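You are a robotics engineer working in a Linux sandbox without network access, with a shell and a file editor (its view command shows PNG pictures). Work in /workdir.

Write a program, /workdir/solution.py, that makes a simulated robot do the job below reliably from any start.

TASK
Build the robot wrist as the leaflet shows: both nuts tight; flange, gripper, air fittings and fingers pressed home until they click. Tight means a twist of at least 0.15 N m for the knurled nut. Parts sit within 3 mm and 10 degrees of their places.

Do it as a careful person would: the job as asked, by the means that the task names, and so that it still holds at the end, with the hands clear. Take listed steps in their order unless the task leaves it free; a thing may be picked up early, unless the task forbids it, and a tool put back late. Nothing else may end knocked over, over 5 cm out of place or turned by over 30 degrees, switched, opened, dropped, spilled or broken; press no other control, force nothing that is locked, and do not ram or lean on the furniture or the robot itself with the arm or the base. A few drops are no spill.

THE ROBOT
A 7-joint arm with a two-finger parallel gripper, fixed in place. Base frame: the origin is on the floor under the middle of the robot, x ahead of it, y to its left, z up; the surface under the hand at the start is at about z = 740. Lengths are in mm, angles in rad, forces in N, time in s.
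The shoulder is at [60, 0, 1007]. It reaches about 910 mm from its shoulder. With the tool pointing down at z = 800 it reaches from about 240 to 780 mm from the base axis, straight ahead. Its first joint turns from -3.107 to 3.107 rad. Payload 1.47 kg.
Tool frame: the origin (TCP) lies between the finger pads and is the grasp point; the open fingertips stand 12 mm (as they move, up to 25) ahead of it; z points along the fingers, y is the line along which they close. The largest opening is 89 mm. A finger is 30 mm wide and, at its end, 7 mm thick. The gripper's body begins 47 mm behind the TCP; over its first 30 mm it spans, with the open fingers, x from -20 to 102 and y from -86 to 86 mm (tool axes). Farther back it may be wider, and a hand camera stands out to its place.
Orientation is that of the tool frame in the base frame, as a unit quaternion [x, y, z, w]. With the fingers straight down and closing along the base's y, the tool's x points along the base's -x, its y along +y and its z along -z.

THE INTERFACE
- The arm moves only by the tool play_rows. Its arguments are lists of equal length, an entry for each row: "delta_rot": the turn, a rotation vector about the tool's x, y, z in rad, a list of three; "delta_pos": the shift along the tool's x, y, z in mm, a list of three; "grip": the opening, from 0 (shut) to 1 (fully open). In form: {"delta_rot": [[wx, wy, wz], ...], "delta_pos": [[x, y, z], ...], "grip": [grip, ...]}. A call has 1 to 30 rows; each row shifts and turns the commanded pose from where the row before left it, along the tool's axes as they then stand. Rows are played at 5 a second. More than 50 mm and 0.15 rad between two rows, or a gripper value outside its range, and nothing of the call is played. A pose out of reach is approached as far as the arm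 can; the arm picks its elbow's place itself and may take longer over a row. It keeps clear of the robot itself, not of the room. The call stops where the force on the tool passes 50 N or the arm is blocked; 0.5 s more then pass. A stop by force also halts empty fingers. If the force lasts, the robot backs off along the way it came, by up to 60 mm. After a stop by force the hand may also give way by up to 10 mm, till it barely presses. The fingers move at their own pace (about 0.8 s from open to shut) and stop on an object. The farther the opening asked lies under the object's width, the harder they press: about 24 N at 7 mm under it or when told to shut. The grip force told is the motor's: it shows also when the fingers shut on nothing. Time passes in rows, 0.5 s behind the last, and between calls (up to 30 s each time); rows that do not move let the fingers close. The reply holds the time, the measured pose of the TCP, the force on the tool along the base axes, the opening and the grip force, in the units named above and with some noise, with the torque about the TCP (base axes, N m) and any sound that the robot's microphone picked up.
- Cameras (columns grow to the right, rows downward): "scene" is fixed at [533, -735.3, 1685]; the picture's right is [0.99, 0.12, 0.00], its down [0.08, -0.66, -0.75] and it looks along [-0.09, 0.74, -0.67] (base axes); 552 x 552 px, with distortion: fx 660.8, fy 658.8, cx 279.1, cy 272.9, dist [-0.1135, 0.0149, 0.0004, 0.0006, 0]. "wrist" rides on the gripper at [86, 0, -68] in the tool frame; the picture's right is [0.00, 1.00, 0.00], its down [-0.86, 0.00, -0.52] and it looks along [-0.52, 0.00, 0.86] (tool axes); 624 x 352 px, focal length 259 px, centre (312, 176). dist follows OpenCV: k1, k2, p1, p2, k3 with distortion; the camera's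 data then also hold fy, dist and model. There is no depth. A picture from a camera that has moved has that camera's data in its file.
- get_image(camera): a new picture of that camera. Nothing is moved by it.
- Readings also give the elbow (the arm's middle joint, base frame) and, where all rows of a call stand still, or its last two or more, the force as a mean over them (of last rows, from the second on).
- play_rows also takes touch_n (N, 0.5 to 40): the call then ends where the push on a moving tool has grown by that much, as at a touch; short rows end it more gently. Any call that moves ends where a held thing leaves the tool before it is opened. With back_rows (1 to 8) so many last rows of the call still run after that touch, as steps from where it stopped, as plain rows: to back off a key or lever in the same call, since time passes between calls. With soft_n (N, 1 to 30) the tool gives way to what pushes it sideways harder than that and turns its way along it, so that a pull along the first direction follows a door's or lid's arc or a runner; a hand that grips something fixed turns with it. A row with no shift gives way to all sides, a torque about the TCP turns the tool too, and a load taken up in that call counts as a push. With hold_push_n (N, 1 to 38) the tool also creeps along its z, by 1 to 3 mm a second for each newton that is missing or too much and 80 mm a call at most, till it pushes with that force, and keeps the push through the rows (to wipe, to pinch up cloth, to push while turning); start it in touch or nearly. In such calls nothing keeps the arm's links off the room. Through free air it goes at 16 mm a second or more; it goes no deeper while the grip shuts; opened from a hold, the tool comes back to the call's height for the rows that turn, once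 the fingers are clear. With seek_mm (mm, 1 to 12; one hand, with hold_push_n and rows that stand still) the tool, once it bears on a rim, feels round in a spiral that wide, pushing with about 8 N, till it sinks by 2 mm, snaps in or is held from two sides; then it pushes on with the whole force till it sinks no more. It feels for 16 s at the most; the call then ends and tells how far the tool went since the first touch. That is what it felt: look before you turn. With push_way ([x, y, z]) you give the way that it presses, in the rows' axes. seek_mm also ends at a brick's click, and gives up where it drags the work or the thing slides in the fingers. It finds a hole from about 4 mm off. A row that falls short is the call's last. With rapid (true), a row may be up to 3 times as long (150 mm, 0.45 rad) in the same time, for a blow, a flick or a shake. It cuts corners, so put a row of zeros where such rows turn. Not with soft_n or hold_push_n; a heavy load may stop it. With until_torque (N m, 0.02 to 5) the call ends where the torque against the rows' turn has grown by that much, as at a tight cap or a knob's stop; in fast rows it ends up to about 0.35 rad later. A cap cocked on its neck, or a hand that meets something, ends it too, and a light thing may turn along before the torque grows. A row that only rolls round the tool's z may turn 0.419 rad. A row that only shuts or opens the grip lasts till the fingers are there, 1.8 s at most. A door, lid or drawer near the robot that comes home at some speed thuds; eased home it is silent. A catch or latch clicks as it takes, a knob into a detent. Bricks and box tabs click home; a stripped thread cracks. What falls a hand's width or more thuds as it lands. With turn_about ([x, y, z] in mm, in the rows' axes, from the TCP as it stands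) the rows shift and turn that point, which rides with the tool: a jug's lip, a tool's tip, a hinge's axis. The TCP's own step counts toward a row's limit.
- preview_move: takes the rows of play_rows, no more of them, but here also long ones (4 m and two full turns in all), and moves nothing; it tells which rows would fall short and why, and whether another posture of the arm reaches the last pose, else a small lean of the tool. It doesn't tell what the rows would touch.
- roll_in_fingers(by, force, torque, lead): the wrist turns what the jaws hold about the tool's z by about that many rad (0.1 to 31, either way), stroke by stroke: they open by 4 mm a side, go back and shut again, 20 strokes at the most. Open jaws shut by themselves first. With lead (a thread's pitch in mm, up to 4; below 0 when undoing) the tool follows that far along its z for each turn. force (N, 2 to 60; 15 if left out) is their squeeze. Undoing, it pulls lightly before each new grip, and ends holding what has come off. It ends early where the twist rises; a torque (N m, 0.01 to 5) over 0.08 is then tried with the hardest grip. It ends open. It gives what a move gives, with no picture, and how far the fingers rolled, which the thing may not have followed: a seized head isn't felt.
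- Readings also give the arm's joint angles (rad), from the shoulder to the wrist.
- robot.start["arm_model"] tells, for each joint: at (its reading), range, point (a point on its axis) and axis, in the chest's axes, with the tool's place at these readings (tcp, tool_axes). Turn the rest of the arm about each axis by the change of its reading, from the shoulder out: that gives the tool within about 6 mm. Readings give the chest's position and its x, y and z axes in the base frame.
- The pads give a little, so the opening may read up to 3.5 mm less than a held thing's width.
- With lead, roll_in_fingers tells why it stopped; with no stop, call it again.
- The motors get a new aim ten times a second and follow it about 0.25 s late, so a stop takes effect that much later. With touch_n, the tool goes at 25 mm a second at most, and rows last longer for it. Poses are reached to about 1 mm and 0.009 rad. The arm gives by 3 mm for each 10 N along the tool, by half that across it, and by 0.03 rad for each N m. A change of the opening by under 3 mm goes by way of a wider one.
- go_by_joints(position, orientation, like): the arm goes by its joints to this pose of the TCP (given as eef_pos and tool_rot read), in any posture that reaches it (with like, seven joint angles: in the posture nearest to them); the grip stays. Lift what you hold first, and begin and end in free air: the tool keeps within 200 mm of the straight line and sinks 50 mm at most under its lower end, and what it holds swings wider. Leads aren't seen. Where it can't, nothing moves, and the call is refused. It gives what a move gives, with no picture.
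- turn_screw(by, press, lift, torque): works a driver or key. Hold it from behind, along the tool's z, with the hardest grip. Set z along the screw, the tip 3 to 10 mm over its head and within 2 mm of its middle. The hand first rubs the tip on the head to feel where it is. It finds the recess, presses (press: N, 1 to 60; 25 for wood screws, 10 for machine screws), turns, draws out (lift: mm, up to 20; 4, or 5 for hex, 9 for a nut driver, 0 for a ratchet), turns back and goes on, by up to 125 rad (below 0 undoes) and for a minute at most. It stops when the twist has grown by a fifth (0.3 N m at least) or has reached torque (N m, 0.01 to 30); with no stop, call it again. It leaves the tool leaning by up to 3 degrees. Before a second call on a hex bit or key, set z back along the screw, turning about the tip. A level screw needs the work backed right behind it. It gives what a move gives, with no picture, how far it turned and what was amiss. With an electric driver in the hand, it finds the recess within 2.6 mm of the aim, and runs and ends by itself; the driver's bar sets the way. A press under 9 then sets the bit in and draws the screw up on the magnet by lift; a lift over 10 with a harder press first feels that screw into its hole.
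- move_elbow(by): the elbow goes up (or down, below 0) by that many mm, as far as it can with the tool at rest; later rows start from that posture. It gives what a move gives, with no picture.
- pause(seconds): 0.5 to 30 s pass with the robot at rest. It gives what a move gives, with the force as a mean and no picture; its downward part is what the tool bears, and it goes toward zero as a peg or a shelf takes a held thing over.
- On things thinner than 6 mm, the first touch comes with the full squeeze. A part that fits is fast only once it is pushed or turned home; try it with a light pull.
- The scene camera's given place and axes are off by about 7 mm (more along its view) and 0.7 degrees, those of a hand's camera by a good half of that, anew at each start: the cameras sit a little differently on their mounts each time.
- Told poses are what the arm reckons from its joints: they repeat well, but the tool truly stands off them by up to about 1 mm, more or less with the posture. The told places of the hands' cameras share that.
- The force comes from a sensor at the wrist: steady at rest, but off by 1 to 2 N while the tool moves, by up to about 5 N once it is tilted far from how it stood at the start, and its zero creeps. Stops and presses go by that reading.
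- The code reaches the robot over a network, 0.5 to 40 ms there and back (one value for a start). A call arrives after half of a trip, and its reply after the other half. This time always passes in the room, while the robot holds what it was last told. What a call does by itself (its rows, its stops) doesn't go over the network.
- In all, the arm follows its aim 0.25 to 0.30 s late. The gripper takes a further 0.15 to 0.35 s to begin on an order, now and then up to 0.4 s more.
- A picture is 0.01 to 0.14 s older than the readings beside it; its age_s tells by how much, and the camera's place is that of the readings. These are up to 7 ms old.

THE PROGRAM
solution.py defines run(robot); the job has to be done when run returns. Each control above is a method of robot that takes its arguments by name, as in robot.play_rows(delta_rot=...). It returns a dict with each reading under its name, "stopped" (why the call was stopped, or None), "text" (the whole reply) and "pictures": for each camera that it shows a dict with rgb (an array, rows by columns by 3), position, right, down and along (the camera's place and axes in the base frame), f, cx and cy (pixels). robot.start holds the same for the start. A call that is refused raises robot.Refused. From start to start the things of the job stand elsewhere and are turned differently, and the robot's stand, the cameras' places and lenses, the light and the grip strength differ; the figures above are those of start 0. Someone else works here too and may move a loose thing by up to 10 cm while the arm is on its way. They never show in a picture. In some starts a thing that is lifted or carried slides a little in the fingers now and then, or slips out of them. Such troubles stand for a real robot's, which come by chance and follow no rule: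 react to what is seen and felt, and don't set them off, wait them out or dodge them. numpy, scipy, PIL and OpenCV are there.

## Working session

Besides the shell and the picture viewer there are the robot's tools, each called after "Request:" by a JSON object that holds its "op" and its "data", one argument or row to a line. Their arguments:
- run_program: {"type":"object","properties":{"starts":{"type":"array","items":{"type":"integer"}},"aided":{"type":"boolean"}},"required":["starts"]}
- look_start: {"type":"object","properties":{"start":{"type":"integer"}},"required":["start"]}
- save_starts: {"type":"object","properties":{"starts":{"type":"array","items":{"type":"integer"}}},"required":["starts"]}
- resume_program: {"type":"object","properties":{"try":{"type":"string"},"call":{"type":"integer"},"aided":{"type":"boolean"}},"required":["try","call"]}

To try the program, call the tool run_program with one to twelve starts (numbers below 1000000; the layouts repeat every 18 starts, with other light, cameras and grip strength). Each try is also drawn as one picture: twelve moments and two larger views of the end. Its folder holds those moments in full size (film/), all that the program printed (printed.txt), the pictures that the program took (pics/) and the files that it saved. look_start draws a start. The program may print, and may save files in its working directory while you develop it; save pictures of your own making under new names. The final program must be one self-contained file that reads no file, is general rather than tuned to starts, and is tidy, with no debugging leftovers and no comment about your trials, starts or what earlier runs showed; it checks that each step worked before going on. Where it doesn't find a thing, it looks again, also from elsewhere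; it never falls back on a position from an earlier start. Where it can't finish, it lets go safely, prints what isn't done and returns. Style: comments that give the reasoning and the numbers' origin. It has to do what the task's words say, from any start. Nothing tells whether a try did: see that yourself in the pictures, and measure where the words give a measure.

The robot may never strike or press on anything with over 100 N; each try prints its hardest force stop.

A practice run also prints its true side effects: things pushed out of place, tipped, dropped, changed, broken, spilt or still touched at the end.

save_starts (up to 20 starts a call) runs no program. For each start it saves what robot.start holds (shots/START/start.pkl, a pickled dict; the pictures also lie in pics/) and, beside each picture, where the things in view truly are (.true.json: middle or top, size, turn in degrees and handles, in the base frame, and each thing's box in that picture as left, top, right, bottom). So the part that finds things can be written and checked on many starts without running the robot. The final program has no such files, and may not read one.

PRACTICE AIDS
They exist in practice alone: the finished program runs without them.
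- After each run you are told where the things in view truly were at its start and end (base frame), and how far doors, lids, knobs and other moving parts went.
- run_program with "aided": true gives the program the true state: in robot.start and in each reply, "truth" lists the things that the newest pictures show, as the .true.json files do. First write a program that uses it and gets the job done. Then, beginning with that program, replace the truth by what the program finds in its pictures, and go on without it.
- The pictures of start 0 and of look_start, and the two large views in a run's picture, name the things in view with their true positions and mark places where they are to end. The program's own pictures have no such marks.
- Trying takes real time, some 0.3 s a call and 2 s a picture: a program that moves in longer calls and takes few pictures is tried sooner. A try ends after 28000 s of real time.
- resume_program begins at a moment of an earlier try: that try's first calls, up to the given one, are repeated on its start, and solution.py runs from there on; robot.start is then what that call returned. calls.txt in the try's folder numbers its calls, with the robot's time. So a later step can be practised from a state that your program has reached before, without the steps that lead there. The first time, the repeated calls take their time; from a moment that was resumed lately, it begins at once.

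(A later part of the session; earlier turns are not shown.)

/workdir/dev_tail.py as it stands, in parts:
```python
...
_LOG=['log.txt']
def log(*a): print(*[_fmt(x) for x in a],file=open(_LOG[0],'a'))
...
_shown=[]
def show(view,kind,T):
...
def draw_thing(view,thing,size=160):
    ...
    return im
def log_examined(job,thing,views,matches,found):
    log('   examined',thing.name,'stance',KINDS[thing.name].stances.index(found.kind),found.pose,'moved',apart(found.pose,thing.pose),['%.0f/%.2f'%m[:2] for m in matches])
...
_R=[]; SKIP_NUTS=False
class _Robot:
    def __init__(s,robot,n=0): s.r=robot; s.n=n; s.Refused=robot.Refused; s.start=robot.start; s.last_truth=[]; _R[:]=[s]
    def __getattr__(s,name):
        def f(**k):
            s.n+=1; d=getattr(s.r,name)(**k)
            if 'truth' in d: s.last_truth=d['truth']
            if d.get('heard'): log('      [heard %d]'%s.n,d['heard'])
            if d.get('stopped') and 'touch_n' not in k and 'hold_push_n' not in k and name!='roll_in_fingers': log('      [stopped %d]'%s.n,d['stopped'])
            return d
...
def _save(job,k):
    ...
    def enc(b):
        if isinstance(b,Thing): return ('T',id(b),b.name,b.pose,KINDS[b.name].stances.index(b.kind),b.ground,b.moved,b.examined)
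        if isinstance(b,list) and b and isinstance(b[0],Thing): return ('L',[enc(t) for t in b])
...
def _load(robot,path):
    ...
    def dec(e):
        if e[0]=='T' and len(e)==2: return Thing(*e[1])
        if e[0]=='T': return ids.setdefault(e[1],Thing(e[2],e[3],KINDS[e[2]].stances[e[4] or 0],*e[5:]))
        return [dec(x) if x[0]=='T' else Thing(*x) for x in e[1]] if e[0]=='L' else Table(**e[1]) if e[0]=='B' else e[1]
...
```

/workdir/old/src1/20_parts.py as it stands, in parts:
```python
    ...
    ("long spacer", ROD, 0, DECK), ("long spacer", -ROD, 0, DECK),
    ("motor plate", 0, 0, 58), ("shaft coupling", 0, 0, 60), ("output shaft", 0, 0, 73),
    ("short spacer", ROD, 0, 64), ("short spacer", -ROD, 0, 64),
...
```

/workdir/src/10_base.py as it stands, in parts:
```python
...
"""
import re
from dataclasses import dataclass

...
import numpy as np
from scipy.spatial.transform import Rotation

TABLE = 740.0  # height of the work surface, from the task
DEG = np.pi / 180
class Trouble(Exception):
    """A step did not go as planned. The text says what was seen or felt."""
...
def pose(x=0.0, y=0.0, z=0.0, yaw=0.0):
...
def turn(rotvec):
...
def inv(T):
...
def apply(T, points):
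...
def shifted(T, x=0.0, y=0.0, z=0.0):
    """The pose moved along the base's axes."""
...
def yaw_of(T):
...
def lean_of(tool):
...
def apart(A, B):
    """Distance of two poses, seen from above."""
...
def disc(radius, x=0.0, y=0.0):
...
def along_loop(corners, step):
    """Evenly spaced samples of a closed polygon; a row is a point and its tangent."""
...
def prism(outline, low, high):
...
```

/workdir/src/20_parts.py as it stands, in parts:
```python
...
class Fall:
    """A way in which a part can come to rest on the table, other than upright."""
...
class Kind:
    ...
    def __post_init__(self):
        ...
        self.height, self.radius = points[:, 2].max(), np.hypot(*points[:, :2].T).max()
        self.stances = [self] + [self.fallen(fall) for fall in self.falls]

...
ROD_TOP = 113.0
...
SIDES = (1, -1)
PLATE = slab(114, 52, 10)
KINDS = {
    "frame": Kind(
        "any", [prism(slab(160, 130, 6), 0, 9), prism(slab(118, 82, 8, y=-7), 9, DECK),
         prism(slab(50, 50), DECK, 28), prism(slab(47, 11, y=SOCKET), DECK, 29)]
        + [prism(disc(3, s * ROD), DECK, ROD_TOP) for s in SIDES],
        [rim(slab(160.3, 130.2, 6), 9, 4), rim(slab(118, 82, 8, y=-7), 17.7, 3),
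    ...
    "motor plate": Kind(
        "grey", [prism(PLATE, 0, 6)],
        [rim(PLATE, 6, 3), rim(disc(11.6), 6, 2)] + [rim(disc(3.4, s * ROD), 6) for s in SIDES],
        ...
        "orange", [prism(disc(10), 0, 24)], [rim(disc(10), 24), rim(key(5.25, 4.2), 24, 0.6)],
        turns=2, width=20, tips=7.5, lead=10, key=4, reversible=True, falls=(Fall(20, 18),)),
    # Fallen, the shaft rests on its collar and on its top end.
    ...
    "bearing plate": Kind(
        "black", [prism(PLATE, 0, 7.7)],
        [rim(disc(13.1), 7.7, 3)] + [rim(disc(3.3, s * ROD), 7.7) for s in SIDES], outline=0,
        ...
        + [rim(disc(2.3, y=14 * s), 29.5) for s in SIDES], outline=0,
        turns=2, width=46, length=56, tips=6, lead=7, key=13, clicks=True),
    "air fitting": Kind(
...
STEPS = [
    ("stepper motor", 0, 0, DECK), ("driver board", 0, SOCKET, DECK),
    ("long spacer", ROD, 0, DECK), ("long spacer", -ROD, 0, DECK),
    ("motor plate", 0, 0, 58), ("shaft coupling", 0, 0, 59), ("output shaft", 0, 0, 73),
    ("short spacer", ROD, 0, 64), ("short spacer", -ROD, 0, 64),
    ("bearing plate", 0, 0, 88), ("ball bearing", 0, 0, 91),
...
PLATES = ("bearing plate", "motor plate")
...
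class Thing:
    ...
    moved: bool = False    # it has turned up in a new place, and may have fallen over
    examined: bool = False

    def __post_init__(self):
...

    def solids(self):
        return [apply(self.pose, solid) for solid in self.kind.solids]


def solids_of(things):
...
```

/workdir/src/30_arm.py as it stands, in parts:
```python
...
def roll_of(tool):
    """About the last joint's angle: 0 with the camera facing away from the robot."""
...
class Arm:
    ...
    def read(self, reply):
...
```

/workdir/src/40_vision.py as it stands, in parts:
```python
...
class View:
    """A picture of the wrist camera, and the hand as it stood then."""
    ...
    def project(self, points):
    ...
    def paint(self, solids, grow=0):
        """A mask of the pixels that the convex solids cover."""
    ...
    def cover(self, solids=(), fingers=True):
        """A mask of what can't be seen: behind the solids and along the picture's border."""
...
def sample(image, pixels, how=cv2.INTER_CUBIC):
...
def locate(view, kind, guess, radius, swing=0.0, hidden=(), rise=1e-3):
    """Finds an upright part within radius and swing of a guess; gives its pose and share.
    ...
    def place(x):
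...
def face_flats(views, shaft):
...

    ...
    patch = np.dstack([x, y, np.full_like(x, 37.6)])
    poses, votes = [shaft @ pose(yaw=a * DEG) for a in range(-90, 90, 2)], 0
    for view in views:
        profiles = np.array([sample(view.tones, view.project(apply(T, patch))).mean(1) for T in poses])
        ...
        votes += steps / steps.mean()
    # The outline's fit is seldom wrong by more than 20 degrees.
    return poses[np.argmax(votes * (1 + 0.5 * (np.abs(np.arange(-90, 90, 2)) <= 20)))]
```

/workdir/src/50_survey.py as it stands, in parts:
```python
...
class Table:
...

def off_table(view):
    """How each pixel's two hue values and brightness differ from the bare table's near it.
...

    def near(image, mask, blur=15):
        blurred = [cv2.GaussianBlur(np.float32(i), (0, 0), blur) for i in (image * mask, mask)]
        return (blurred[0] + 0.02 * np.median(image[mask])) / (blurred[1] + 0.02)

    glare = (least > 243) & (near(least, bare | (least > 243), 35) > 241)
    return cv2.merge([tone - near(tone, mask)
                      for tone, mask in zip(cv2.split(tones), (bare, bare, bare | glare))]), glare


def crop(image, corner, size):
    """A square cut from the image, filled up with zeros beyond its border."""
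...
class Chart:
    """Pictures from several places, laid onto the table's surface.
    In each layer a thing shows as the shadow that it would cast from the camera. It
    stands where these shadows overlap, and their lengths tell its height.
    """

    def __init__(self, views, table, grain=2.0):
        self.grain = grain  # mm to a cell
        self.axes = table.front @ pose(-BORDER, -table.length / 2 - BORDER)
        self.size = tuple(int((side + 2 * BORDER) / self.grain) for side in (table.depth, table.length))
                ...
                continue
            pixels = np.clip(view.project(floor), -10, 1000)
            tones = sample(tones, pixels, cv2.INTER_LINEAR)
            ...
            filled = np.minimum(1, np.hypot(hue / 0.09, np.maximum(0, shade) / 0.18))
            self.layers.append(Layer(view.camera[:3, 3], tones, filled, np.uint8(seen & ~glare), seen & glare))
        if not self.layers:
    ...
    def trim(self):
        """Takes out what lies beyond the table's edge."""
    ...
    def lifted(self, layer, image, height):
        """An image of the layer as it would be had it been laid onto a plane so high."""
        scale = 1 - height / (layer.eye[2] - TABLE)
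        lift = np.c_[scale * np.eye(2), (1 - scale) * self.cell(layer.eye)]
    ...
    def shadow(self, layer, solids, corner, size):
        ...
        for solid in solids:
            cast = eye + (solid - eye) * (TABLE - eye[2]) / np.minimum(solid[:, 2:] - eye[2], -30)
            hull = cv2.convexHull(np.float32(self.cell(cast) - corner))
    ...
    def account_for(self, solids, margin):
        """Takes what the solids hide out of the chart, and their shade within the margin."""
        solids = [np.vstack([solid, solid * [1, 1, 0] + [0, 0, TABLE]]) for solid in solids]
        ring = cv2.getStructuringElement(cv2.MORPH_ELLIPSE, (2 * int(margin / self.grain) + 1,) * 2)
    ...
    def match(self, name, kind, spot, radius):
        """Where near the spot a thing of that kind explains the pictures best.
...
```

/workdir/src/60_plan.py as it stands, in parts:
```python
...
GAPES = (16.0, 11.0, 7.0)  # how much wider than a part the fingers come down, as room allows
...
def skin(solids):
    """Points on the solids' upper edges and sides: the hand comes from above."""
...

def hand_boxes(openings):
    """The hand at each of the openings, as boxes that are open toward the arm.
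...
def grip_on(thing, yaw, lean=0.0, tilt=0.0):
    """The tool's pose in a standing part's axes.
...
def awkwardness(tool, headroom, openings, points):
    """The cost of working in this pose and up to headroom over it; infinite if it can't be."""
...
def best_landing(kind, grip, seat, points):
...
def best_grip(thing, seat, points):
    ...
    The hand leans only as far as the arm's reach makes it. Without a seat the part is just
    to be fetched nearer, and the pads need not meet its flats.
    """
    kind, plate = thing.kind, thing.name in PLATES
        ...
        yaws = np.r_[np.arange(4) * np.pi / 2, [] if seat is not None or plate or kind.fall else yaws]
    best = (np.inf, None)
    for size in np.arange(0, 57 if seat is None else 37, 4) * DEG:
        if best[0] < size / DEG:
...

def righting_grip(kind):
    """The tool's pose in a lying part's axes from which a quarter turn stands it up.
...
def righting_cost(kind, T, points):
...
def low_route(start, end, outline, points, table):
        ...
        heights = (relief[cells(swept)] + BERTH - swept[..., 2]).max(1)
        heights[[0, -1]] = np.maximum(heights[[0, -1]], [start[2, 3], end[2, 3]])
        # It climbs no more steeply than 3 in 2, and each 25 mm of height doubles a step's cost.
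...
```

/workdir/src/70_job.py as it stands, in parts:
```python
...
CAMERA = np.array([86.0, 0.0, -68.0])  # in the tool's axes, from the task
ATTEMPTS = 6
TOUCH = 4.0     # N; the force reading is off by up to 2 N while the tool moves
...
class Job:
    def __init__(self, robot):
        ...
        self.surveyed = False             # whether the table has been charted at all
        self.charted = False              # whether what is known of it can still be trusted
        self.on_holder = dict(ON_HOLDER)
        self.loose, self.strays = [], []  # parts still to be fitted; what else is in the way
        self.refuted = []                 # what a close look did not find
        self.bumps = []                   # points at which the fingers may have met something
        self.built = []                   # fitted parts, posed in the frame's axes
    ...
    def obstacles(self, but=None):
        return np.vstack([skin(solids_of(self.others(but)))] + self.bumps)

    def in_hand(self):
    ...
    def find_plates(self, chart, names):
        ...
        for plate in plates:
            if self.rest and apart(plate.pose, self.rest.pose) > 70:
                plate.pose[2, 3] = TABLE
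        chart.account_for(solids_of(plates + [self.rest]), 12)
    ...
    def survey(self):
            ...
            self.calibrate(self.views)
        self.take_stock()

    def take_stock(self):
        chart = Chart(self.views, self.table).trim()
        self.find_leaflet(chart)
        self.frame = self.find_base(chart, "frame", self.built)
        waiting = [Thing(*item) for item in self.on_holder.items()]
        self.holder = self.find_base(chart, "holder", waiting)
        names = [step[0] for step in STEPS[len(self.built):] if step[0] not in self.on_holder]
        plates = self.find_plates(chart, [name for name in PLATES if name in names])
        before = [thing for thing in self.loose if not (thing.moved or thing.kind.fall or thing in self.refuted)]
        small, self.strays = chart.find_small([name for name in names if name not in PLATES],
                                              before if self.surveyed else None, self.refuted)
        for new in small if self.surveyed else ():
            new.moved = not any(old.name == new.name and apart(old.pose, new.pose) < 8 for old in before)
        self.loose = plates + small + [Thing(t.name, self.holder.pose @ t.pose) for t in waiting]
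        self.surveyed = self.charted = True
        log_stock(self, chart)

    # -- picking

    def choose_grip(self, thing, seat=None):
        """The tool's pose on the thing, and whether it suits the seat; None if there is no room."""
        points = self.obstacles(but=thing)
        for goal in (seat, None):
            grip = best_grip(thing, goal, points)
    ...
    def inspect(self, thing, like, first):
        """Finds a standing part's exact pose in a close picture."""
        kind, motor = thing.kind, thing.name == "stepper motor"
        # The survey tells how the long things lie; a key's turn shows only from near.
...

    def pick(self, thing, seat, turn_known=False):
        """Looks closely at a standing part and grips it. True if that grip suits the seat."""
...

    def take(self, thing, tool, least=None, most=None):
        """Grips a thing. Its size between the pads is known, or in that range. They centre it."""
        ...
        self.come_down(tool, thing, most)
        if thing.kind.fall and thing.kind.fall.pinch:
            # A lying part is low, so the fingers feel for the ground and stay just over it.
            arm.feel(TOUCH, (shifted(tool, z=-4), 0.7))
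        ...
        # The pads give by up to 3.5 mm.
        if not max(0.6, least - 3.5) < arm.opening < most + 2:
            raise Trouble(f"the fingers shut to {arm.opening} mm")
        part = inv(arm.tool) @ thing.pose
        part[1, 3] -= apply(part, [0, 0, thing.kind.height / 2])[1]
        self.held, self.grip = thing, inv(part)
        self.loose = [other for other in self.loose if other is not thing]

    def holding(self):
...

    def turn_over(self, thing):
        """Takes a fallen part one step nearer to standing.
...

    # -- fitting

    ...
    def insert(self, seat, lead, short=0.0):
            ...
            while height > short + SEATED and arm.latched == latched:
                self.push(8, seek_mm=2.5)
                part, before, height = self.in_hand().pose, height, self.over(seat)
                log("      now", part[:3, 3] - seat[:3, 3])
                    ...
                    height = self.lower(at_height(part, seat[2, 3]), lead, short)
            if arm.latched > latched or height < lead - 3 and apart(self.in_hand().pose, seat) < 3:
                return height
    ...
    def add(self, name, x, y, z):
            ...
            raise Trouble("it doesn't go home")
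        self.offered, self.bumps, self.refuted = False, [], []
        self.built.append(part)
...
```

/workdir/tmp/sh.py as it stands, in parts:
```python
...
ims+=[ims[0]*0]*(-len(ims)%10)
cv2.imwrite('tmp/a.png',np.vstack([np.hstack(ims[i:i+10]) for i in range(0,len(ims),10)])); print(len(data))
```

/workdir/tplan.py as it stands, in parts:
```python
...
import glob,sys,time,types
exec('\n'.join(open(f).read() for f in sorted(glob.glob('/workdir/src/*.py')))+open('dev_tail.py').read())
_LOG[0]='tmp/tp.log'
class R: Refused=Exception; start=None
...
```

```bash
cd /workdir && python3 - <<'E'
def sub(f,a,b,n=1):
    s=open(f).read(); assert s.count(a)>=1,(f,a); open(f,'w').write(s.replace(a,b,n))
def between(f,a,b,new):
    s=open(f).read(); i=s.index(a); j=s.index(b,i) if b else len(s); open(f,'w').write(s[:i]+new+s[j:])
f='src/40_vision.py'
sub(f,'''    poses, votes = [shaft @ pose(yaw=a * DEG) for a in range(-90, 90, 2)], 0
''','''    angles, votes = np.arange(-90, 90, 2), 0
    poses = [shaft @ pose(yaw=a * DEG) for a in angles]
''')
sub(f,'''    # The outline's fit is seldom wrong by more than 20 degrees.
    return poses[np.argmax(votes * (1 + 0.5 * (np.abs(np.arange(-90, 90, 2)) <= 20)))]''','''    # The fit of the rims is seldom wrong by more than 30 degrees.
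    return poses[np.argmax(votes * (1 + 0.5 * (np.abs(angles) <= 30)))]''')
f='src/20_parts.py'
sub(f,'("shaft coupling", 0, 0, 59)','("shaft coupling", 0, 0, 60)')
sub(f,'turns=2, width=20, tips=7.5, lead=10, key=4','turns=2, width=20, tips=7, lead=9, key=4')
sub(f,'"grey", [prism(PLATE, 0, 6)],','"grey", [prism(PLATE, 0, 6), prism(disc(11.6), 0, 6.1)],')
sub(f,'"black", [prism(PLATE, 0, 7.7)],','"black", [prism(PLATE, 0, 7.7), prism(disc(13.1), 0, 7.8)],')
sub(f,'turns=2, width=46, length=56, tips=6, lead=7, key=13, clicks=True),','turns=2, width=46, length=56, tips=6, lead=7, key=13, clicks=True,\n        falls=(Fall(46, 22), Fall(56, 22, np.pi / 2))),')
sub(f,"    examined: bool = False\n","")
sub(f,'''        return [apply(self.pose, solid) for solid in self.kind.solids]
''','''        """Till it has been examined, a part that seems to lie might just as well stand."""
        solids = self.kind.solids + (KINDS[self.name].solids if self.moved and self.kind.fall else [])
        return [apply(self.pose, solid) for solid in solids]
''')
s=open(f).read().rstrip()+'''


def broad_top(solid):
    """The corners of its top if that is level and wide enough for a part to come to rest on."""
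    top = np.split(solid, 2)[1]
    return top if np.ptp(top[:, 2]) < 1 and min(cv2.minAreaRect(np.float32(top[:, :2]))[1]) > 51 else None


def levels_near(spot, reach, solids):
    """The heights of the broad faces, the table among them, that lie open within reach of a spot."""
    tops = [np.float32(top) for top in map(broad_top, solids) if top is not None]
    return {max([TABLE] + [float(top[0, 2]) for top in tops
                           if cv2.pointPolygonTest(top[:, :2].copy(), (x, y), False) >= 0])
            for radius in np.linspace(0, reach, 8) for x, y in disc(radius, *spot[:2])}


'''
open(f,'w').write(s)

f='src/50_survey.py'
sub(f,'''def off_table(view):''','''def near(image, mask, blur=15):
    """The image's mean over the mask's pixels round each pixel."""
    blurred = [cv2.GaussianBlur(np.float32(i), (0, 0), blur) for i in (image * mask, mask)]
    return (blurred[0] + 0.02 * np.median(image[mask])) / (blurred[1] + 0.02)


def off_table(view):''')
between(f,"\n    def near(image","    glare = (least","")
sub(f,'''def crop(''','''def off_tops(view, tones, solids):
    """The tones, taken against each top's own on the broad tops of the solids.

    The second result marks what else the solids hide, with 3 mm of their shade.
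    """
    labels = np.zeros(tones.shape[:2], int)
    for k, solid in enumerate(sorted(solids, key=lambda solid: solid[:, 2].max()), 1):
        scale = view.focal / np.linalg.norm(solid.mean(0) - view.camera[:3, 3])
        labels[view.paint([solid], int(1 + 3 * scale)) > 0] = -1
        if broad_top(solid) is not None:
            labels[cv2.erode(view.paint([broad_top(solid)]), np.ones((5, 5))) > 0] = k
    labels[view.cover() > 0] = -1
    tones = tones.copy()
    for k in np.unique(labels[labels > 0]):
        x, y, width, height = cv2.boundingRect(np.uint8(labels == k))
        top, face = labels[y:y + height, x:x + width] == k, tones[y:y + height, x:x + width]
        usual = np.median(face[top], 0)
        # Metal mirrors the room, so its brightness is followed from place to place.
        for limit in (0.6, 0.3, 0.15):
            even = top & (np.abs(face - usual) < [0.1, 0.1, limit]).all(2)
            if even.any():
                usual = cv2.merge([near(tone, even) for tone in cv2.split(face)])
        grain = np.median(np.abs(face - usual)[top], 0)  # greatest on black
        face[top] = (face - usual)[top] / np.maximum(1, grain / 0.012)
    return tones, labels < 0


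def crop(''')
sub(f,'''    stands where these shadows overlap, and their lengths tell its height.
    """

    def __init__(self, views, table, grain=2.0):
        self.grain = grain  # mm to a cell
''','''    stands where these shadows overlap, and their lengths tell its height. The broad tops
    of known solids count as bare, like the table, and can take its place.
    """

    def __init__(self, views, table, grain=2.0, known=()):
        self.grain = grain  # mm to a cell
        self.level = table.front[2, 3]
''')
between(f,"            pixels = np.clip(view.project(floor)","            self.layers.append","""            odd, hidden = off_tops(view, tones, known)
            pixels = np.clip(view.project(floor), -10, 1000)
            tones, odd = (sample(image, pixels, cv2.INTER_LINEAR) for image in (tones, odd))
            seen, glare = (sample(np.uint8(mask), pixels, cv2.INTER_NEAREST) > 0 for mask in (~hidden, glare))
            # Bare metal differs from the table by 0.15 in hue. Where it mirrors the table
            # it is only darker, by some 0.25; soft shade reaches 0.1.
            hue, shade = np.hypot(odd[..., 0], odd[..., 1]), np.abs(odd[..., 2]) - 0.07
            filled = np.minimum(1, np.hypot(hue / 0.09, np.maximum(0, shade) / 0.18))
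""")
sub(f,"scale = 1 - height / (layer.eye[2] - TABLE)","scale = 1 - height / (layer.eye[2] - self.level)")
sub(f,"(solid - eye) * (TABLE - eye[2])","(solid - eye) * (self.level - eye[2])")
sub(f,"solid * [1, 1, 0] + [0, 0, TABLE]","solid * [1, 1, 0] + [0, 0, self.level]")
s=open(f).read().rstrip()+'''


def find_stray(name, views, spot, reach, known):
    """How and where a part rests within reach of a spot: on the table or on a known solid.

    Gives how sure that is, and the part.
    """
    matches, side = [], 2 * reach + 70
    levels = levels_near(spot, reach, known) | {TABLE + KINDS[name].rests * (name in PLATES)}
    for level in levels:
        middle = pose(*spot[:2], level)
        chart = Chart(views, Table(middle @ pose(-side / 2), side, side), side / 200, known).trim()
        for kind in KINDS[name].stances:
            gain, share, thing = chart.match(name, kind, middle[:3, 3], reach)
            thing.ground = level
            if level in levels_near(thing.pose[:2, 3], kind.radius, known) or name in PLATES:
                matches.append((gain, share, thing))
    find_stray.matches = matches  # dev
    return max(matches, key=lambda match: match[0], default=(0, 0, None))[1:]


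'''
open(f,'w').write(s)

f='src/60_plan.py'
sub(f,'''def hand_boxes(''','''def lids(solids, level):
    """Points all over those broad tops of the solids that stand over the level."""
    tops = [top for top in map(broad_top, solids) if top is not None and top[0, 2] > level + 2]
    return [along_loop(top + (top.mean(0) - top) * k, 6)[:, :3] for top in tops for k in np.arange(1, 7) / 10]


def hand_boxes(''')
sub(f,'''    to be fetched nearer, and the pads need not meet its flats.
    """''','''    to be fetched: the pads need not meet its flats, and in a tight spot they may take it
    with their edge, or higher up.
    """''')
between(f,"    best = (np.inf, None)\n    for size in","def righting_grip",'''    shifts = [(0, 0)] if seat is not None else [(x, z) for z in (0, 5, 10) for x in (0, 10, -10)]
    best = (np.inf, None)
    for size in np.arange(0, 57 if seat is None else 37, 4) * DEG:
        # A thin plate stays level between tilted pads, so for it the hand may also tilt.
        slants = {(s * size, 0) for s in SIDES} | {(0, s * size / 2) for s in SIDES if plate}
        for slant, (aside, up) in itertools.product(slants, shifts):
            # A plain upright grip on the middle of the usual flats is the surest.
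            plain = size / DEG + 5 * (size > 0) + 40 * (slant[1] != 0) + abs(aside) + 4 * up
            at_seat = 0 if seat is None else None
            for yaw in yaws if plain < best[0] and not (aside and size) else ():
                grip = shifted(grip_on(thing, yaw, *slant), z=up) @ pose(aside)
                span = kind.span(grip)
                cost = plain + 8 * (abs(span - kind.width) > 2)
                cost += awkwardness(thing.pose @ grip, 15, (span, span + GAPES[-1]), points)
                if cost < best[0]:
                    if seat is not None and (kind.turns or at_seat is None):
                        at_seat = best_landing(kind, grip, seat, points)[0]
                    best = min(best, (cost + at_seat, grip), key=lambda pair: pair[0])
    return best[1]


''')
sub(f,"        heights[[0, -1]] =","        heights = np.maximum(heights, min(start[2, 3], end[2, 3]))\n        heights[[0, -1]] =")
sub('src/10_base.py','import re\n','import itertools\nimport re\n')

f='src/70_job.py'
sub(f,"ATTEMPTS = 6","ATTEMPTS = 8")
sub(f,"        self.bumps = []  ","        self.mishap = None                # the tool's pose when a part last slipped from it\n        self.bumps = []  ")
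sub(f,'''        return np.vstack([skin(solids_of(self.others(but)))] + self.bumps)
''','''        tops = lids(solids_of([self.frame, self.holder]), but.pose[2, 3] if but else TABLE)
        return np.vstack([skin(solids_of(self.others(but)))] + tops + self.bumps)
''')
sub(f,'''        self.take_stock()

''','''        self.take_stock()
        missing = [step[0] for step in STEPS[len(self.built) + self.offered:]]
        for name in sorted(set(missing)):
            if missing.count(name) > sum(thing.name == name for thing in self.loose):
                self.search_for(name)

    def search_for(self, name):
        """Looks closely for a part that the survey has missed: round where it fell, if it
        did, and then on and beside the large things."""
        spots = [thing.pose for thing in (self.frame, self.holder, self.rest) if thing]
        if self.mishap is not None:
            spots = [self.mishap] + sorted(spots, key=lambda T: apart(T, self.mishap))
        doubted = [thing for thing in self.refuted if thing.name == name and thing.moved]
        known = solids_of([thing for thing in self.others() if thing not in self.strays] + doubted)
        for spot in spots:
            views = self.look_round(spot, ROD_TOP + 45)
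            views += sorted(self.views, key=lambda view: apart(view.camera, spot))[:5]
            share, thing = find_stray(name, views, spot[:3, 3], 120, known)
            log_examined(self, thing, views, spot, known, "searched")
            if share > 0.25:
                thing.moved = True
                self.strays = [stray for stray in self.strays if apart(stray.pose, thing.pose) > 30]
                return self.loose.append(thing)

''')
sub(f,'''            if self.rest and apart(plate.pose, self.rest.pose) > 70:
''','''            plate.moved = any(old.name == plate.name for old in self.refuted)
            if self.rest and apart(plate.pose, self.rest.pose) > 70:
''')
between(f,'''        kind, motor = thing.kind, thing.name == "stepper motor"''','''    def pick(''','''        kind, motor, shaft = thing.kind, thing.name == "stepper motor", thing.name == "output shaft"
        # The survey tells how the long things lie; a key's turn shows only from near.
        known = thing.name in PLATES or thing.name in self.on_holder or not first
        sides = [(10, 40), (10, -40)] if motor and not known else [(0, 20)] if shaft else []
        views = self.look_at(thing, like, sides)
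        found, share = locate(views[0], kind, thing.pose, 9, 8 * DEG if known else np.pi / (4 if motor else 2))
        log("   seen", inv(thing.pose) @ found, share)
        if share < 0.5:
            if any(old.name == thing.name for old in self.refuted):
                self.on_holder.pop(thing.name, None)
            self.refuted.append(thing)
            raise Trouble("it doesn't stand where it stood")
        thing.pose = (face_flats if shaft else face_plug)(views, found) if sides else found
        show(views[0], kind, thing.pose)

    def examine(self, thing):
        """Finds out, from its outline seen from three sides, how a part has come to rest.

        True if it is free on the table. On or against something it may rest at any slant.
        """
        views = self.look_at(thing, self.choose_grip(thing)[0], [(65, 60), (65, -60)])
        known = solids_of(self.others(but=thing))
        share, found = find_stray(thing.name, views, thing.pose[:3, 3], 25, known)
        log_examined(self, found, views, thing.pose, known, "examined")
        if share < 0.25:
            self.refuted.append(thing)
            raise Trouble("it is not where it was")
        thing.pose, thing.kind, thing.ground, thing.moved = found.pose, found.kind, found.ground, False
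        gap = KDTree(self.obstacles(but=thing)).query(skin(thing.solids()))[0].min()
        return thing.ground == TABLE and gap > 4

''')
sub('src/10_base.py','from scipy.spatial.transform','from scipy.spatial import KDTree\nfrom scipy.spatial.transform')
between(f,"    def turn_over(","    # -- fitting",'''    def turn_over(self, thing, free):
        """Takes a fallen or propped part one step nearer to standing free on the table.

        One that stands on its head is tipped over. One that lies is first laid out with
        its top end toward the robot, and then raised by a quarter turn of the hand.
        """
        kind, lies = thing.kind, thing.kind.lies
        if lies and KINDS[thing.name].reversible and abs(roll_of(thing.pose)) < np.pi / 2:
            thing.pose = thing.pose @ pose(yaw=np.pi)
        if lies and free and righting_cost(kind, thing.pose, self.obstacles(but=thing)) < 14:
            self.take(thing, thing.pose @ righting_grip(kind))
            thing.kind, self.grip = KINDS[thing.name], inv(kind.stance) @ self.grip
            return self.stow()
        tool, room = self.choose_grip(thing)
        if not room:
            raise Trouble("there is no room to grip it where it has fallen")
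        # Across its middle it may be wider than where it is pinched.
        across = np.ptp(apply(inv(tool), np.vstack(thing.solids()))[:, 1])
        self.take(thing, tool, 1, across, slack=2 if free else 12)
        if lies:
            return self.set_down(self.free_place(pose(yaw=np.pi), to_right=True))
        tipped = pose(z=10) @ turn([0, lean_of(self.grip) - 55 * DEG, 0]) if kind.fall and free else pose()
        self.set_down(self.free_place(tipped @ pose(yaw=-yaw_of(self.grip))))

    def find(self, name):
        """A loose part of that name, standing upright. One that has strayed comes first."""
        things = [thing for thing in self.loose if thing.name == name]
        if not things:
            raise Trouble("it is not in sight")
        thing = max(things, key=lambda thing: thing.moved)
        for _ in range(8):
            free = not thing.moved or self.examine(thing)
            if free and not thing.kind.fall:
                return thing
            self.turn_over(thing, free)
        raise Trouble("it won't stand up")

''')
sub(f,"def take(self, thing, tool, least=None, most=None):","def take(self, thing, tool, least=None, most=None, slack=2):")
sub(f,"        if thing.kind.fall and thing.kind.fall.pinch:\n","        if thing.kind.lies:\n")
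sub(f,'''        if not max(0.6, least - 3.5) < arm.opening < most + 2:
''','''        if not max(0.6, least - 3.5) < arm.opening < most + slack:
''')
sub('src/20_parts.py',"        self.stances = [self]","        self.lies = bool(self.fall and self.fall.pinch)\n        self.stances = [self]")
sub(f,'''                self.push(8, seek_mm=2.5)
''','''                # Feeling round a rod that it is on already would only drag the frame.
                on_rod = kind.pierced and apart(seat, self.frame.pose) > 20 and height < lead - 3
                self.push(8, **({} if on_rod else {"seek_mm": 2.5}))
''')
sub(f,"height < lead - 3 and apart(self.in_hand().pose, seat) < 3:","height < lead - 3 and apart(self.in_hand().pose, seat) < 5:")
sub(f,'''                self.charted = False
        raise''','''                self.charted = False
                if self.held and not self.holding():
                    self.mishap = self.arm.tool
        raise''')
sub(f,"self.offered, self.bumps, self.refuted = False, [], []","self.offered, self.mishap, self.bumps, self.refuted = False, None, [], []")
sub(f,'''        self.held, self.grip = thing, inv(part)
''','''        self.held, self.grip, self.mishap = thing, inv(part), None
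''')

f='dev_tail.py'
between(f,"def log_examined","_R=[]",'''def log_examined(job,found,views,spot,known,what):
    M=sorted(find_stray.matches,key=lambda m:-m[0])[:4]
    log('   '+what,found and found.name,found and found.pose,'off',found and apart(found.pose,spot),['s%d z%.0f %.0f/%.2f'%(KINDS[m[2].name].stances.index(m[2].kind),m[2].ground-TABLE,*m[:2]) for m in M],'cpu %.0f'%_time.process_time())
    if not found: return
    tr=[t for t in getattr(job.arm.robot,'truths',{}).get(found.name,[]) if np.hypot(*(np.array(t['centre'][:2])-spot[:2,3]))<(170 if what=='searched' else 40)]
    for t in tr: log('      true',t['name'],apply(inv(found.pose),t['centre']),'z',t['centre'][2]-TABLE,'yaw',t['yaw'],'tilt',t['tilt'])
    if not _R: return
    _pk.dump(dict(views=[{k:v for k,v in vars(w).items() if k!='tones'} for w in views],name=found.name,spot=spot,others=known,truth=tr,what=what),open('exam%04d.pkl'%_R[0].n,'wb'))
    for v in views[:3]:
        im=draw_thing(v,found); cv2.putText(im,what[0].upper()+'%d'%_R[0].n,(2,12),0,.4,(0,255,255)); _shown.append(im)
    ims=_shown+[im*0]*(-len(_shown)%12)
    cv2.imwrite('shown.png',np.vstack([np.hstack(ims[i:i+12]) for i in range(0,len(ims),12)]))
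''')
sub(f,"s.last_truth=[]; _R","s.last_truth=[]; s.truths={}; _R")
sub(f,"if 'truth' in d: s.last_truth=d['truth']","if 'truth' in d:\n                s.last_truth=d['truth']\n                if name=='get_image': s.truths.update({t['name']:[u for u in d['truth'] if u['name']==t['name']] for t in d['truth']})")
sub(f,",b.ground,b.moved,b.examined)",",b.ground,b.moved)")
sub(f,"*e[5:]))","*e[5:7]))")
E
./mk.sh 99 && python3 tplan.py runs/020_start[1-8]/state00.pkl 2>&1 | tail -8; cat > tex.py <<'E'
# offline: examine / search on saved pictures
import glob,sys,time,pickle
exec('\n'.join(open(f).read() for f in sorted(glob.glob('/workdir/src/*.py')))+open('dev_tail.py').read())
_LOG[0]='tmp/tp.log'; ims=[]
for f in sys.argv[1:]:
    d=pickle.load(open(f,'rb')); views=[]
    for v in d['views']:
        w=View.__new__(View); vars(w).update(v); views.append(w)
        r,g,b=cv2.split(np.log(cv2.GaussianBlur(w.rgb.astype(np.float32),(0,0),0.6)+25)); w.tones=cv2.merge([(r+g+b)/3,3*(g-(r+b)/2),r-b])
    t0=time.time(); share,th=find_stray(d['name'],views,d['spot'][:3,3],120 if d.get('what')=='searched' else 25,d['others'])
    M=sorted(find_stray.matches,key=lambda m:-m[0])[:3]
    print(f[5:],d.get('what','e')[0],d['name'],['s%d z%.0f %.0f/%.2f'%(KINDS[m[2].name].stances.index(m[2].kind),m[2].ground-TABLE,*m[:2]) for m in M],[(apply(inv(th.pose),t['centre'])[:2].round(1).tolist(),t['centre'][2]-TABLE,t['tilt']) for t in d['truth']] if th else None,'%.0fs'%(time.time()-t0))
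    if th:
        for v in views[:3]:
            im=draw_thing(v,th); cv2.putText(im,f.split('start')[1].replace('exam','')[:-4],(2,12),0,.4,(0,255,255)); ims.append(im)
ims+=[ims[0]*0]*(-len(ims)%12); cv2.imwrite('tmp/a.png',np.vstack([np.hstack(ims[i:i+12]) for i in range(0,len(ims),12)]))
E
python3 tex.py runs/024*/exam*.pkl runs/023_start26/exam*.pkl runs/023_start24/exam0145.pkl
```

```text
runs/020_start1/state00.pkl 2s bep l0 t-0 w52 r2/16.4 | bab l0 t-0 w26 r5/1.2 | grb l0 t-0 w56 r25/8.1
runs/020_start2/state00.pkl 1s bep l0 t-0 w52 r2/16.4 | bab l0 t-0 w26 r5/1.2 | knn l16 t-0 w22 r16/8.1
runs/020_start3/state00.pkl 1s los l16 t-0 w18 r50/5.2 | shc l0 t-0 w20 r5/2.9 | bep l28 t-0 w52 r3/16.6 | bab l0 t-0 w26 r5/1.2 | knn l16 t-0 w22 r45/8.1 | grf l16 t-0 w12 r5/3.1
runs/020_start4/state00.pkl 1s los l4 t-0 w18 r31/6.1 | ous l8 t-0 w10 r50/6.0 | bep l0 t-0 w52 r2/16.4 | bab l0 t-0 w26 r5/1.2 | grf l20 t-0 w18 r50/10.7
runs/020_start5/state00.pkl 1s bep l0 t-0 w52 r2/16.4 | bab l0 t-0 w26 r5/1.2
runs/020_start6/state00.pkl 1s bep l0 t-0 w52 r2/16.4 | bab l0 t-0 w26 r5/1.2 | FETCH grf l44 roll 30 r13
runs/020_start7/state00.pkl 1s shs l16 t-0 w18 r50/6.0 | bep l0 t-0 w52 r2/16.4 | bab l0 t-0 w26 r5/1.2
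runs/020_start8/state00.pkl 1s bep l0 t4 w52 r2/16.3 | bab l0 t-0 w26 r5/1.2
024_start20/exam0207.pkl e output shaft ['s0 z0 3443/0.72', 's1 z0 1661/0.33'] [([-1.7, 0.1], 19.0, 0)] 1s
024_start25/exam0118.pkl e stepper motor ['s0 z0 28031/0.64', 's2 z0 26828/0.58', 's1 z0 26810/0.58'] [([-5.3, 0.7], 26.0, 0)] 8s
024_start25/exam0462.pkl e air fitting ['s0 z0 2108/0.73', 's2 z0 1829/0.65', 's1 z0 1209/0.40'] [] 1s
024_start25/exam0485.pkl e air fitting ['s0 z0 1998/0.77', 's2 z0 1737/0.66', 's1 z0 1209/0.42'] [] 1s
024_start25/exam0564.pkl e gripper finger ['s0 z0 6929/0.78', 's3 z0 6390/0.69', 's2 z0 2836/0.30'] [] 1s
024_start28/exam0102.pkl e stepper motor ['s0 z0 25558/0.56', 's1 z0 24516/0.54', 's2 z0 24515/0.53'] [([-2.9, -0.5], 26.0, 0)] 7s
024_start28/exam0264.pkl e output shaft ['s0 z0 3626/0.74', 's1 z0 1761/0.36'] [([-1.0, -0.3], 19.0, 0)] 1s
024_start28/exam0479.pkl e air fitting ['s0 z0 2078/0.71', 's2 z0 1876/0.67', 's1 z0 1324/0.43'] [] 0s
024_start29/exam0359.pkl e knurled nut ['s0 z0 4357/0.66', 's1 z0 4010/0.62'] [([1.5, 0.8], 7.0, 0)] 1s
024_start30/exam0220.pkl e output shaft ['s0 z0 3098/0.75', 's1 z0 1660/0.35'] [([-0.2, 0.1], 19.0, 0)] 1s
024_start30/exam0302.pkl e short spacer ['s0 z0 4683/0.70', 's1 z0 3558/0.51'] [([-0.2, -0.7], 12.0, 0)] 1s
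024_start30/exam0547.pkl e gripper finger ['s2 z0 4733/0.34', 's1 z0 4492/0.31', 's3 z0 2831/0.18'] [([0.5, 3.4], 6.0, 88)] 1s
024_start30/exam0590.pkl e gripper finger ['s1 z0 6776/0.53', 's2 z0 6672/0.49', 's3 z0 2841/0.18'] [([-0.6, -0.2], 6.0, 88)] 1s
024_start30/exam0606.pkl e gripper finger ['s1 z0 6493/0.55', 's2 z0 5037/0.51', 's3 z0 4014/0.33'] [([-0.3, 0.4], 6.0, 88)] 1s
024_start30/exam0622.pkl e gripper finger ['s0 z0 5365/0.80', 's3 z0 5039/0.71', 's1 z0 2525/0.27'] [] 2s
024_start31/exam0210.pkl e output shaft ['s0 z0 3579/0.73', 's1 z0 1752/0.36'] [([0.3, 0.5], 19.0, 0)] 1s
024_start31/exam0423.pkl e air fitting ['s0 z0 2028/0.76', 's2 z0 1807/0.68', 's1 z0 1353/0.47'] [] 1s
024_start31/exam0525.pkl e gripper finger ['s0 z0 6944/0.77', 's3 z0 6392/0.67', 's2 z0 2940/0.31'] [] 1s
024_start31/exam0548.pkl e gripper finger ['s0 z0 7312/0.78', 's3 z0 6717/0.69', 's1 z0 2917/0.28'] [] 2s
023_start26/exam0255.pkl e knurled nut ['s0 z0 4079/0.65', 's1 z0 3727/0.59'] [([-1.0, 0.6], 7.0, 0)] 1s
023_start26/exam0267.pkl e air fitting ['s1 z0 1639/0.53', 's2 z0 1326/0.47', 's0 z0 1109/0.40'] [] 1s
023_start26/exam0283.pkl e air fitting ['s0 z0 2015/0.75', 's2 z0 1787/0.66', 's1 z0 1263/0.42'] [] 1s
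023_start26/exam0295.pkl e driver board ['s2 z0 13471/0.61', 's1 z0 12194/0.50', 's0 z0 6880/0.38'] [([-0.5, 1.7], 4.0, 90)] 2s
023_start26/exam0347.pkl e driver board ['s2 z0 11062/0.52', 's1 z0 9825/0.44', 's0 z0 5225/0.27'] [([0.4, -1.4], 4.0, 90)] 2s
023_start26/exam0369.pkl e long spacer ['s1 z0 6227/0.58', 's0 z0 4368/0.36'] [([-2.4, 1.3], 9.0, 90)] 1s
023_start26/exam0419.pkl e long spacer ['s1 z0 6224/0.57', 's0 z0 4290/0.33'] [([-2.5, 0.6], 9.0, 90)] 1s
023_start26/exam0469.pkl e long spacer ['s1 z0 6211/0.56', 's0 z0 4212/0.33'] [([-2.0, -0.3], 9.0, 90)] 1s
023_start24/exam0145.pkl e stepper motor ['s0 z0 19553/0.41', 's2 z0 19373/0.39', 's3 z0 19159/0.38'] [([-3.7, -7.0], 21.0, 90)] 7s
```

```bash
cd /workdir && ls && wc -l src/*.py && cat mk.sh && cat dev_tail.py
```

```text
__pycache__
crops.py
dev_tail.py
geo.py
lg.sh
lib.py
m1.py
m2.py
m3.py
m4.py
mk.sh
old
pics
runs
shots
solution.py
src
st.py
start0
sw.py
tex.py
tmp
tplan.py
tsurvey.py
vis.py
  130 src/10_base.py
  206 src/20_parts.py
  173 src/30_arm.py
  266 src/40_vision.py
  338 src/50_survey.py
  203 src/60_plan.py
  685 src/70_job.py
 2001 total
#!/bin/bash
# [EXP=file] [NUTS=1] mk.sh LAST [state file]
cd /workdir; cat src/*.py dev_tail.py $EXP > solution.py
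echo "LAST=${1:-99}" >> solution.py
[ -z "$NUTS" ] && echo "SKIP_NUTS=True" >> solution.py
if [ -n "$2" ]; then echo "RESUME='/workdir/$2'" >> solution.py; python3 -c "import pickle;print('call',pickle.load(open('$2','rb'))['n'])"; else echo "RESUME=None" >> solution.py; fi
python3 -m py_compile solution.py

# ===== development tail =====
import pickle as _pk, os as _os, time as _time, traceback as _tb, copy as _copy
np.set_printoptions(precision=2,suppress=True,linewidth=200)
def _fmt(a):
    if isinstance(a,np.ndarray) and a.shape==(4,4):
        return '<%.2f %.2f %.2f | %.1f %.1f %.1f>'%(*a[:3,3],*(rotvec_of(a)/DEG))
    if isinstance(a,(float,np.floating)): return '%.2f'%a
    return str(a)
_LOG=['log.txt']
def log(*a): print(*[_fmt(x) for x in a],file=open(_LOG[0],'a'))
_STD={'stopped','text','t','eef_pos','tool_rot','force','ft_torque','opening','grasp_force','joint angles','elbow','chest position','chest axes','truth','pictures',"joints allow a turn about the tool's z of",'mean force'}
def extra(r): return {k:(v[:70] if isinstance(v,str) else v) for k,v in r.items() if k not in _STD or (k=='stopped' and v) if not k.startswith('stopped in')}
_shown=[]
def show(view,kind,T):
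    uv=view.project(apply(T,view.edges(kind,T)[:,:3])); c=(uv.min(0)+uv.max(0))/2; r=np.ptp(uv,axis=0).max()/2+14; s=80/r
    im=cv2.warpAffine(view.rgb[:,:,::-1],np.array([[s,0,80-s*c[0]],[0,s,80-s*c[1]]]),(160,160),flags=cv2.INTER_CUBIC)
    im=(255*(im/255.)**.7).astype(np.uint8)
    for q in ((uv-c)*s+80)[::2]: cv2.circle(im,(int(q[0]*16),int(q[1]*16)),10,(255,0,255),-1,cv2.LINE_AA,4)
    cv2.putText(im,str(_R[0].n if _R else ''),(2,12),0,.4,(0,255,255))
    _shown.append(im); ims=_shown+[im*0]*(-len(_shown)%12)
    cv2.imwrite('shown.png',np.vstack([np.hstack(ims[i:i+12]) for i in range(0,len(ims),12)]))
def log_stock(job,chart,name=None):
    im=np.dstack([60*chart.top+150*chart.taken()]*3).astype(np.uint8); im[(chart.top>0)&~np.any([l.open for l in chart.layers],0)]=(80,0,0)
    for f in job.loose+job.strays+[job.frame,job.holder,job.rest,job.leaflet]:
        if not f: continue
        for s in f.solids()[:2]: cv2.polylines(im,[cv2.convexHull(chart.cell(s).round().astype(np.int32))],1,(255,0,255) if f in job.strays else (0,0,255))
        cv2.putText(im,'%s%.0f'%(f.name.split()[0][:2]+f.name.split()[-1][0],getattr(f,'share',0)*100),tuple(chart.cell(f.pose[:3,3]).astype(int)+[4,-4]),0,.33,(0,255,0))
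    job.chart_im=im
    if _R: cv2.imwrite('chart%d.png'%job.sweeps,im)
    miss=[s[0] for s in STEPS[len(job.built):]]
    for t in job.loose: miss.remove(t.name)
    job.miss=miss
    log('STOCK missing',miss,'strays',[t.name for t in job.strays],'moved',[(t.name,KINDS[t.name].stances.index(t.kind),t.pose[:2,3].round()) for t in job.loose if t.moved],'least %.2f'%min([getattr(t,'share',1) for t in job.loose]+[1]),'cpu %.0f'%_time.process_time())
def draw_thing(view,thing,size=160):
    P=[view.project(s) for s in thing.solids()]; uv=np.vstack(P); c=(uv.min(0)+uv.max(0))/2; r=np.ptp(uv,axis=0).max()/2+14; s=size/2/r
    im=cv2.warpAffine(view.rgb[:,:,::-1],np.array([[s,0,size/2-s*c[0]],[0,s,size/2-s*c[1]]]),(size,size),flags=cv2.INTER_CUBIC)
    im=(255*(im/255.)**.7).astype(np.uint8)
    for p in P: cv2.polylines(im,[np.int32(cv2.convexHull(np.float32((p-c)*s+size/2))*16)],1,(255,0,255),1,cv2.LINE_AA,4)
    return im
def log_examined(job,found,views,spot,known,what):
    M=sorted(find_stray.matches,key=lambda m:-m[0])[:4]
    log('   '+what,found and found.name,found and found.pose,'off',found and apart(found.pose,spot),['s%d z%.0f %.0f/%.2f'%(KINDS[m[2].name].stances.index(m[2].kind),m[2].ground-TABLE,*m[:2]) for m in M],'cpu %.0f'%_time.process_time())
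    if not found: return
    tr=[t for t in getattr(job.arm.robot,'truths',{}).get(found.name,[]) if np.hypot(*(np.array(t['centre'][:2])-spot[:2,3]))<(170 if what=='searched' else 40)]
    for t in tr: log('      true',t['name'],apply(inv(found.pose),t['centre']),'z',t['centre'][2]-TABLE,'yaw',t['yaw'],'tilt',t['tilt'])
    if not _R: return
    _pk.dump(dict(views=[{k:v for k,v in vars(w).items() if k!='tones'} for w in views],name=found.name,spot=spot,others=known,truth=tr,what=what),open('exam%04d.pkl'%_R[0].n,'wb'))
    for v in views[:3]:
        im=draw_thing(v,found); cv2.putText(im,what[0].upper()+'%d'%_R[0].n,(2,12),0,.4,(0,255,255)); _shown.append(im)
    ims=_shown+[im*0]*(-len(_shown)%12)
    cv2.imwrite('shown.png',np.vstack([np.hstack(ims[i:i+12]) for i in range(0,len(ims),12)]))
_R=[]; SKIP_NUTS=False
class _Robot:
    def __init__(s,robot,n=0): s.r=robot; s.n=n; s.Refused=robot.Refused; s.start=robot.start; s.last_truth=[]; s.truths={}; _R[:]=[s]
    def __getattr__(s,name):
        def f(**k):
            s.n+=1; d=getattr(s.r,name)(**k)
            if 'truth' in d:
                s.last_truth=d['truth']
                if name=='get_image': s.truths.update({t['name']:[u for u in d['truth'] if u['name']==t['name']] for t in d['truth']})
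            if d.get('heard'): log('      [heard %d]'%s.n,d['heard'])
            if d.get('stopped') and 'touch_n' not in k and 'hold_push_n' not in k and name!='roll_in_fingers': log('      [stopped %d]'%s.n,d['stopped'])
            return d
        return f
def _save(job,k):
    ids={}
    def enc(b):
        if isinstance(b,Thing): return ('T',id(b),b.name,b.pose,KINDS[b.name].stances.index(b.kind),b.ground,b.moved)
        if isinstance(b,list) and b and isinstance(b[0],Thing): return ('L',[enc(t) for t in b])
        return ('B',vars(b)) if isinstance(b,Table) else ('V',b)
    d={a:enc(b) for a,b in vars(job).items() if a not in('arm','views','chart_im')}
    _pk.dump(dict(n=job.arm.robot.n,k=k,job=d,arm={a:b for a,b in vars(job.arm).items() if a not in('robot','reply')},reply={a:b for a,b in job.arm.reply.items() if a!='pictures'}),open('state%02d.pkl'%k,'wb'))
def _load(robot,path):
    s=_pk.load(open(path,'rb')); r=_Robot(robot,s['n']); r.start=s['reply']; job=Job(r); ids={}
    def dec(e):
        if e[0]=='T' and len(e)==2: return Thing(*e[1])
        if e[0]=='T': return ids.setdefault(e[1],Thing(e[2],e[3],KINDS[e[2]].stances[e[4] or 0],*e[5:7]))
        return [dec(x) if x[0]=='T' else Thing(*x) for x in e[1]] if e[0]=='L' else Table(**e[1]) if e[0]=='B' else e[1]
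    for a,e in s['job'].items(): setattr(job,a,dec(e))
    vars(job.arm).update(s['arm']); job.surveyed=job.frame is not None
    return job,s['k']
def _truth(job,name):
    out=[]
    for t in job.arm.robot.last_truth:
        p=apply(inv(job.frame.pose),t['centre'])
        if t['name']==name and np.hypot(*p[:2])<80: out.append(p.round(1).tolist()+[round(wrap(t['yaw']-yaw_of(job.frame.pose)/DEG,360)),t['tilt']])
    return out
def run(robot):
    job,k0=_load(robot,RESUME) if RESUME else (Job(_Robot(robot)),0)
    try:
        if LAST<0: job.survey(); _save(job,0); return
        for k in range(k0,min(len(STEPS),LAST+1)):
            _save(job,k); log('STEP',k,STEPS[k][0],'call',job.arm.robot.n,'t',job.arm.reply['t'])
            job.step(*STEPS[k])
            if job.arm.robot.last_truth: log('   truth',_truth(job,STEPS[k][0]))
        _save(job,k+1); log('END latched',job.arm.latched,'t',job.arm.reply['t'])
        if LAST>=len(STEPS): job.withdraw()
    except Exception:
        log('FAILED',_tb.format_exc())
```

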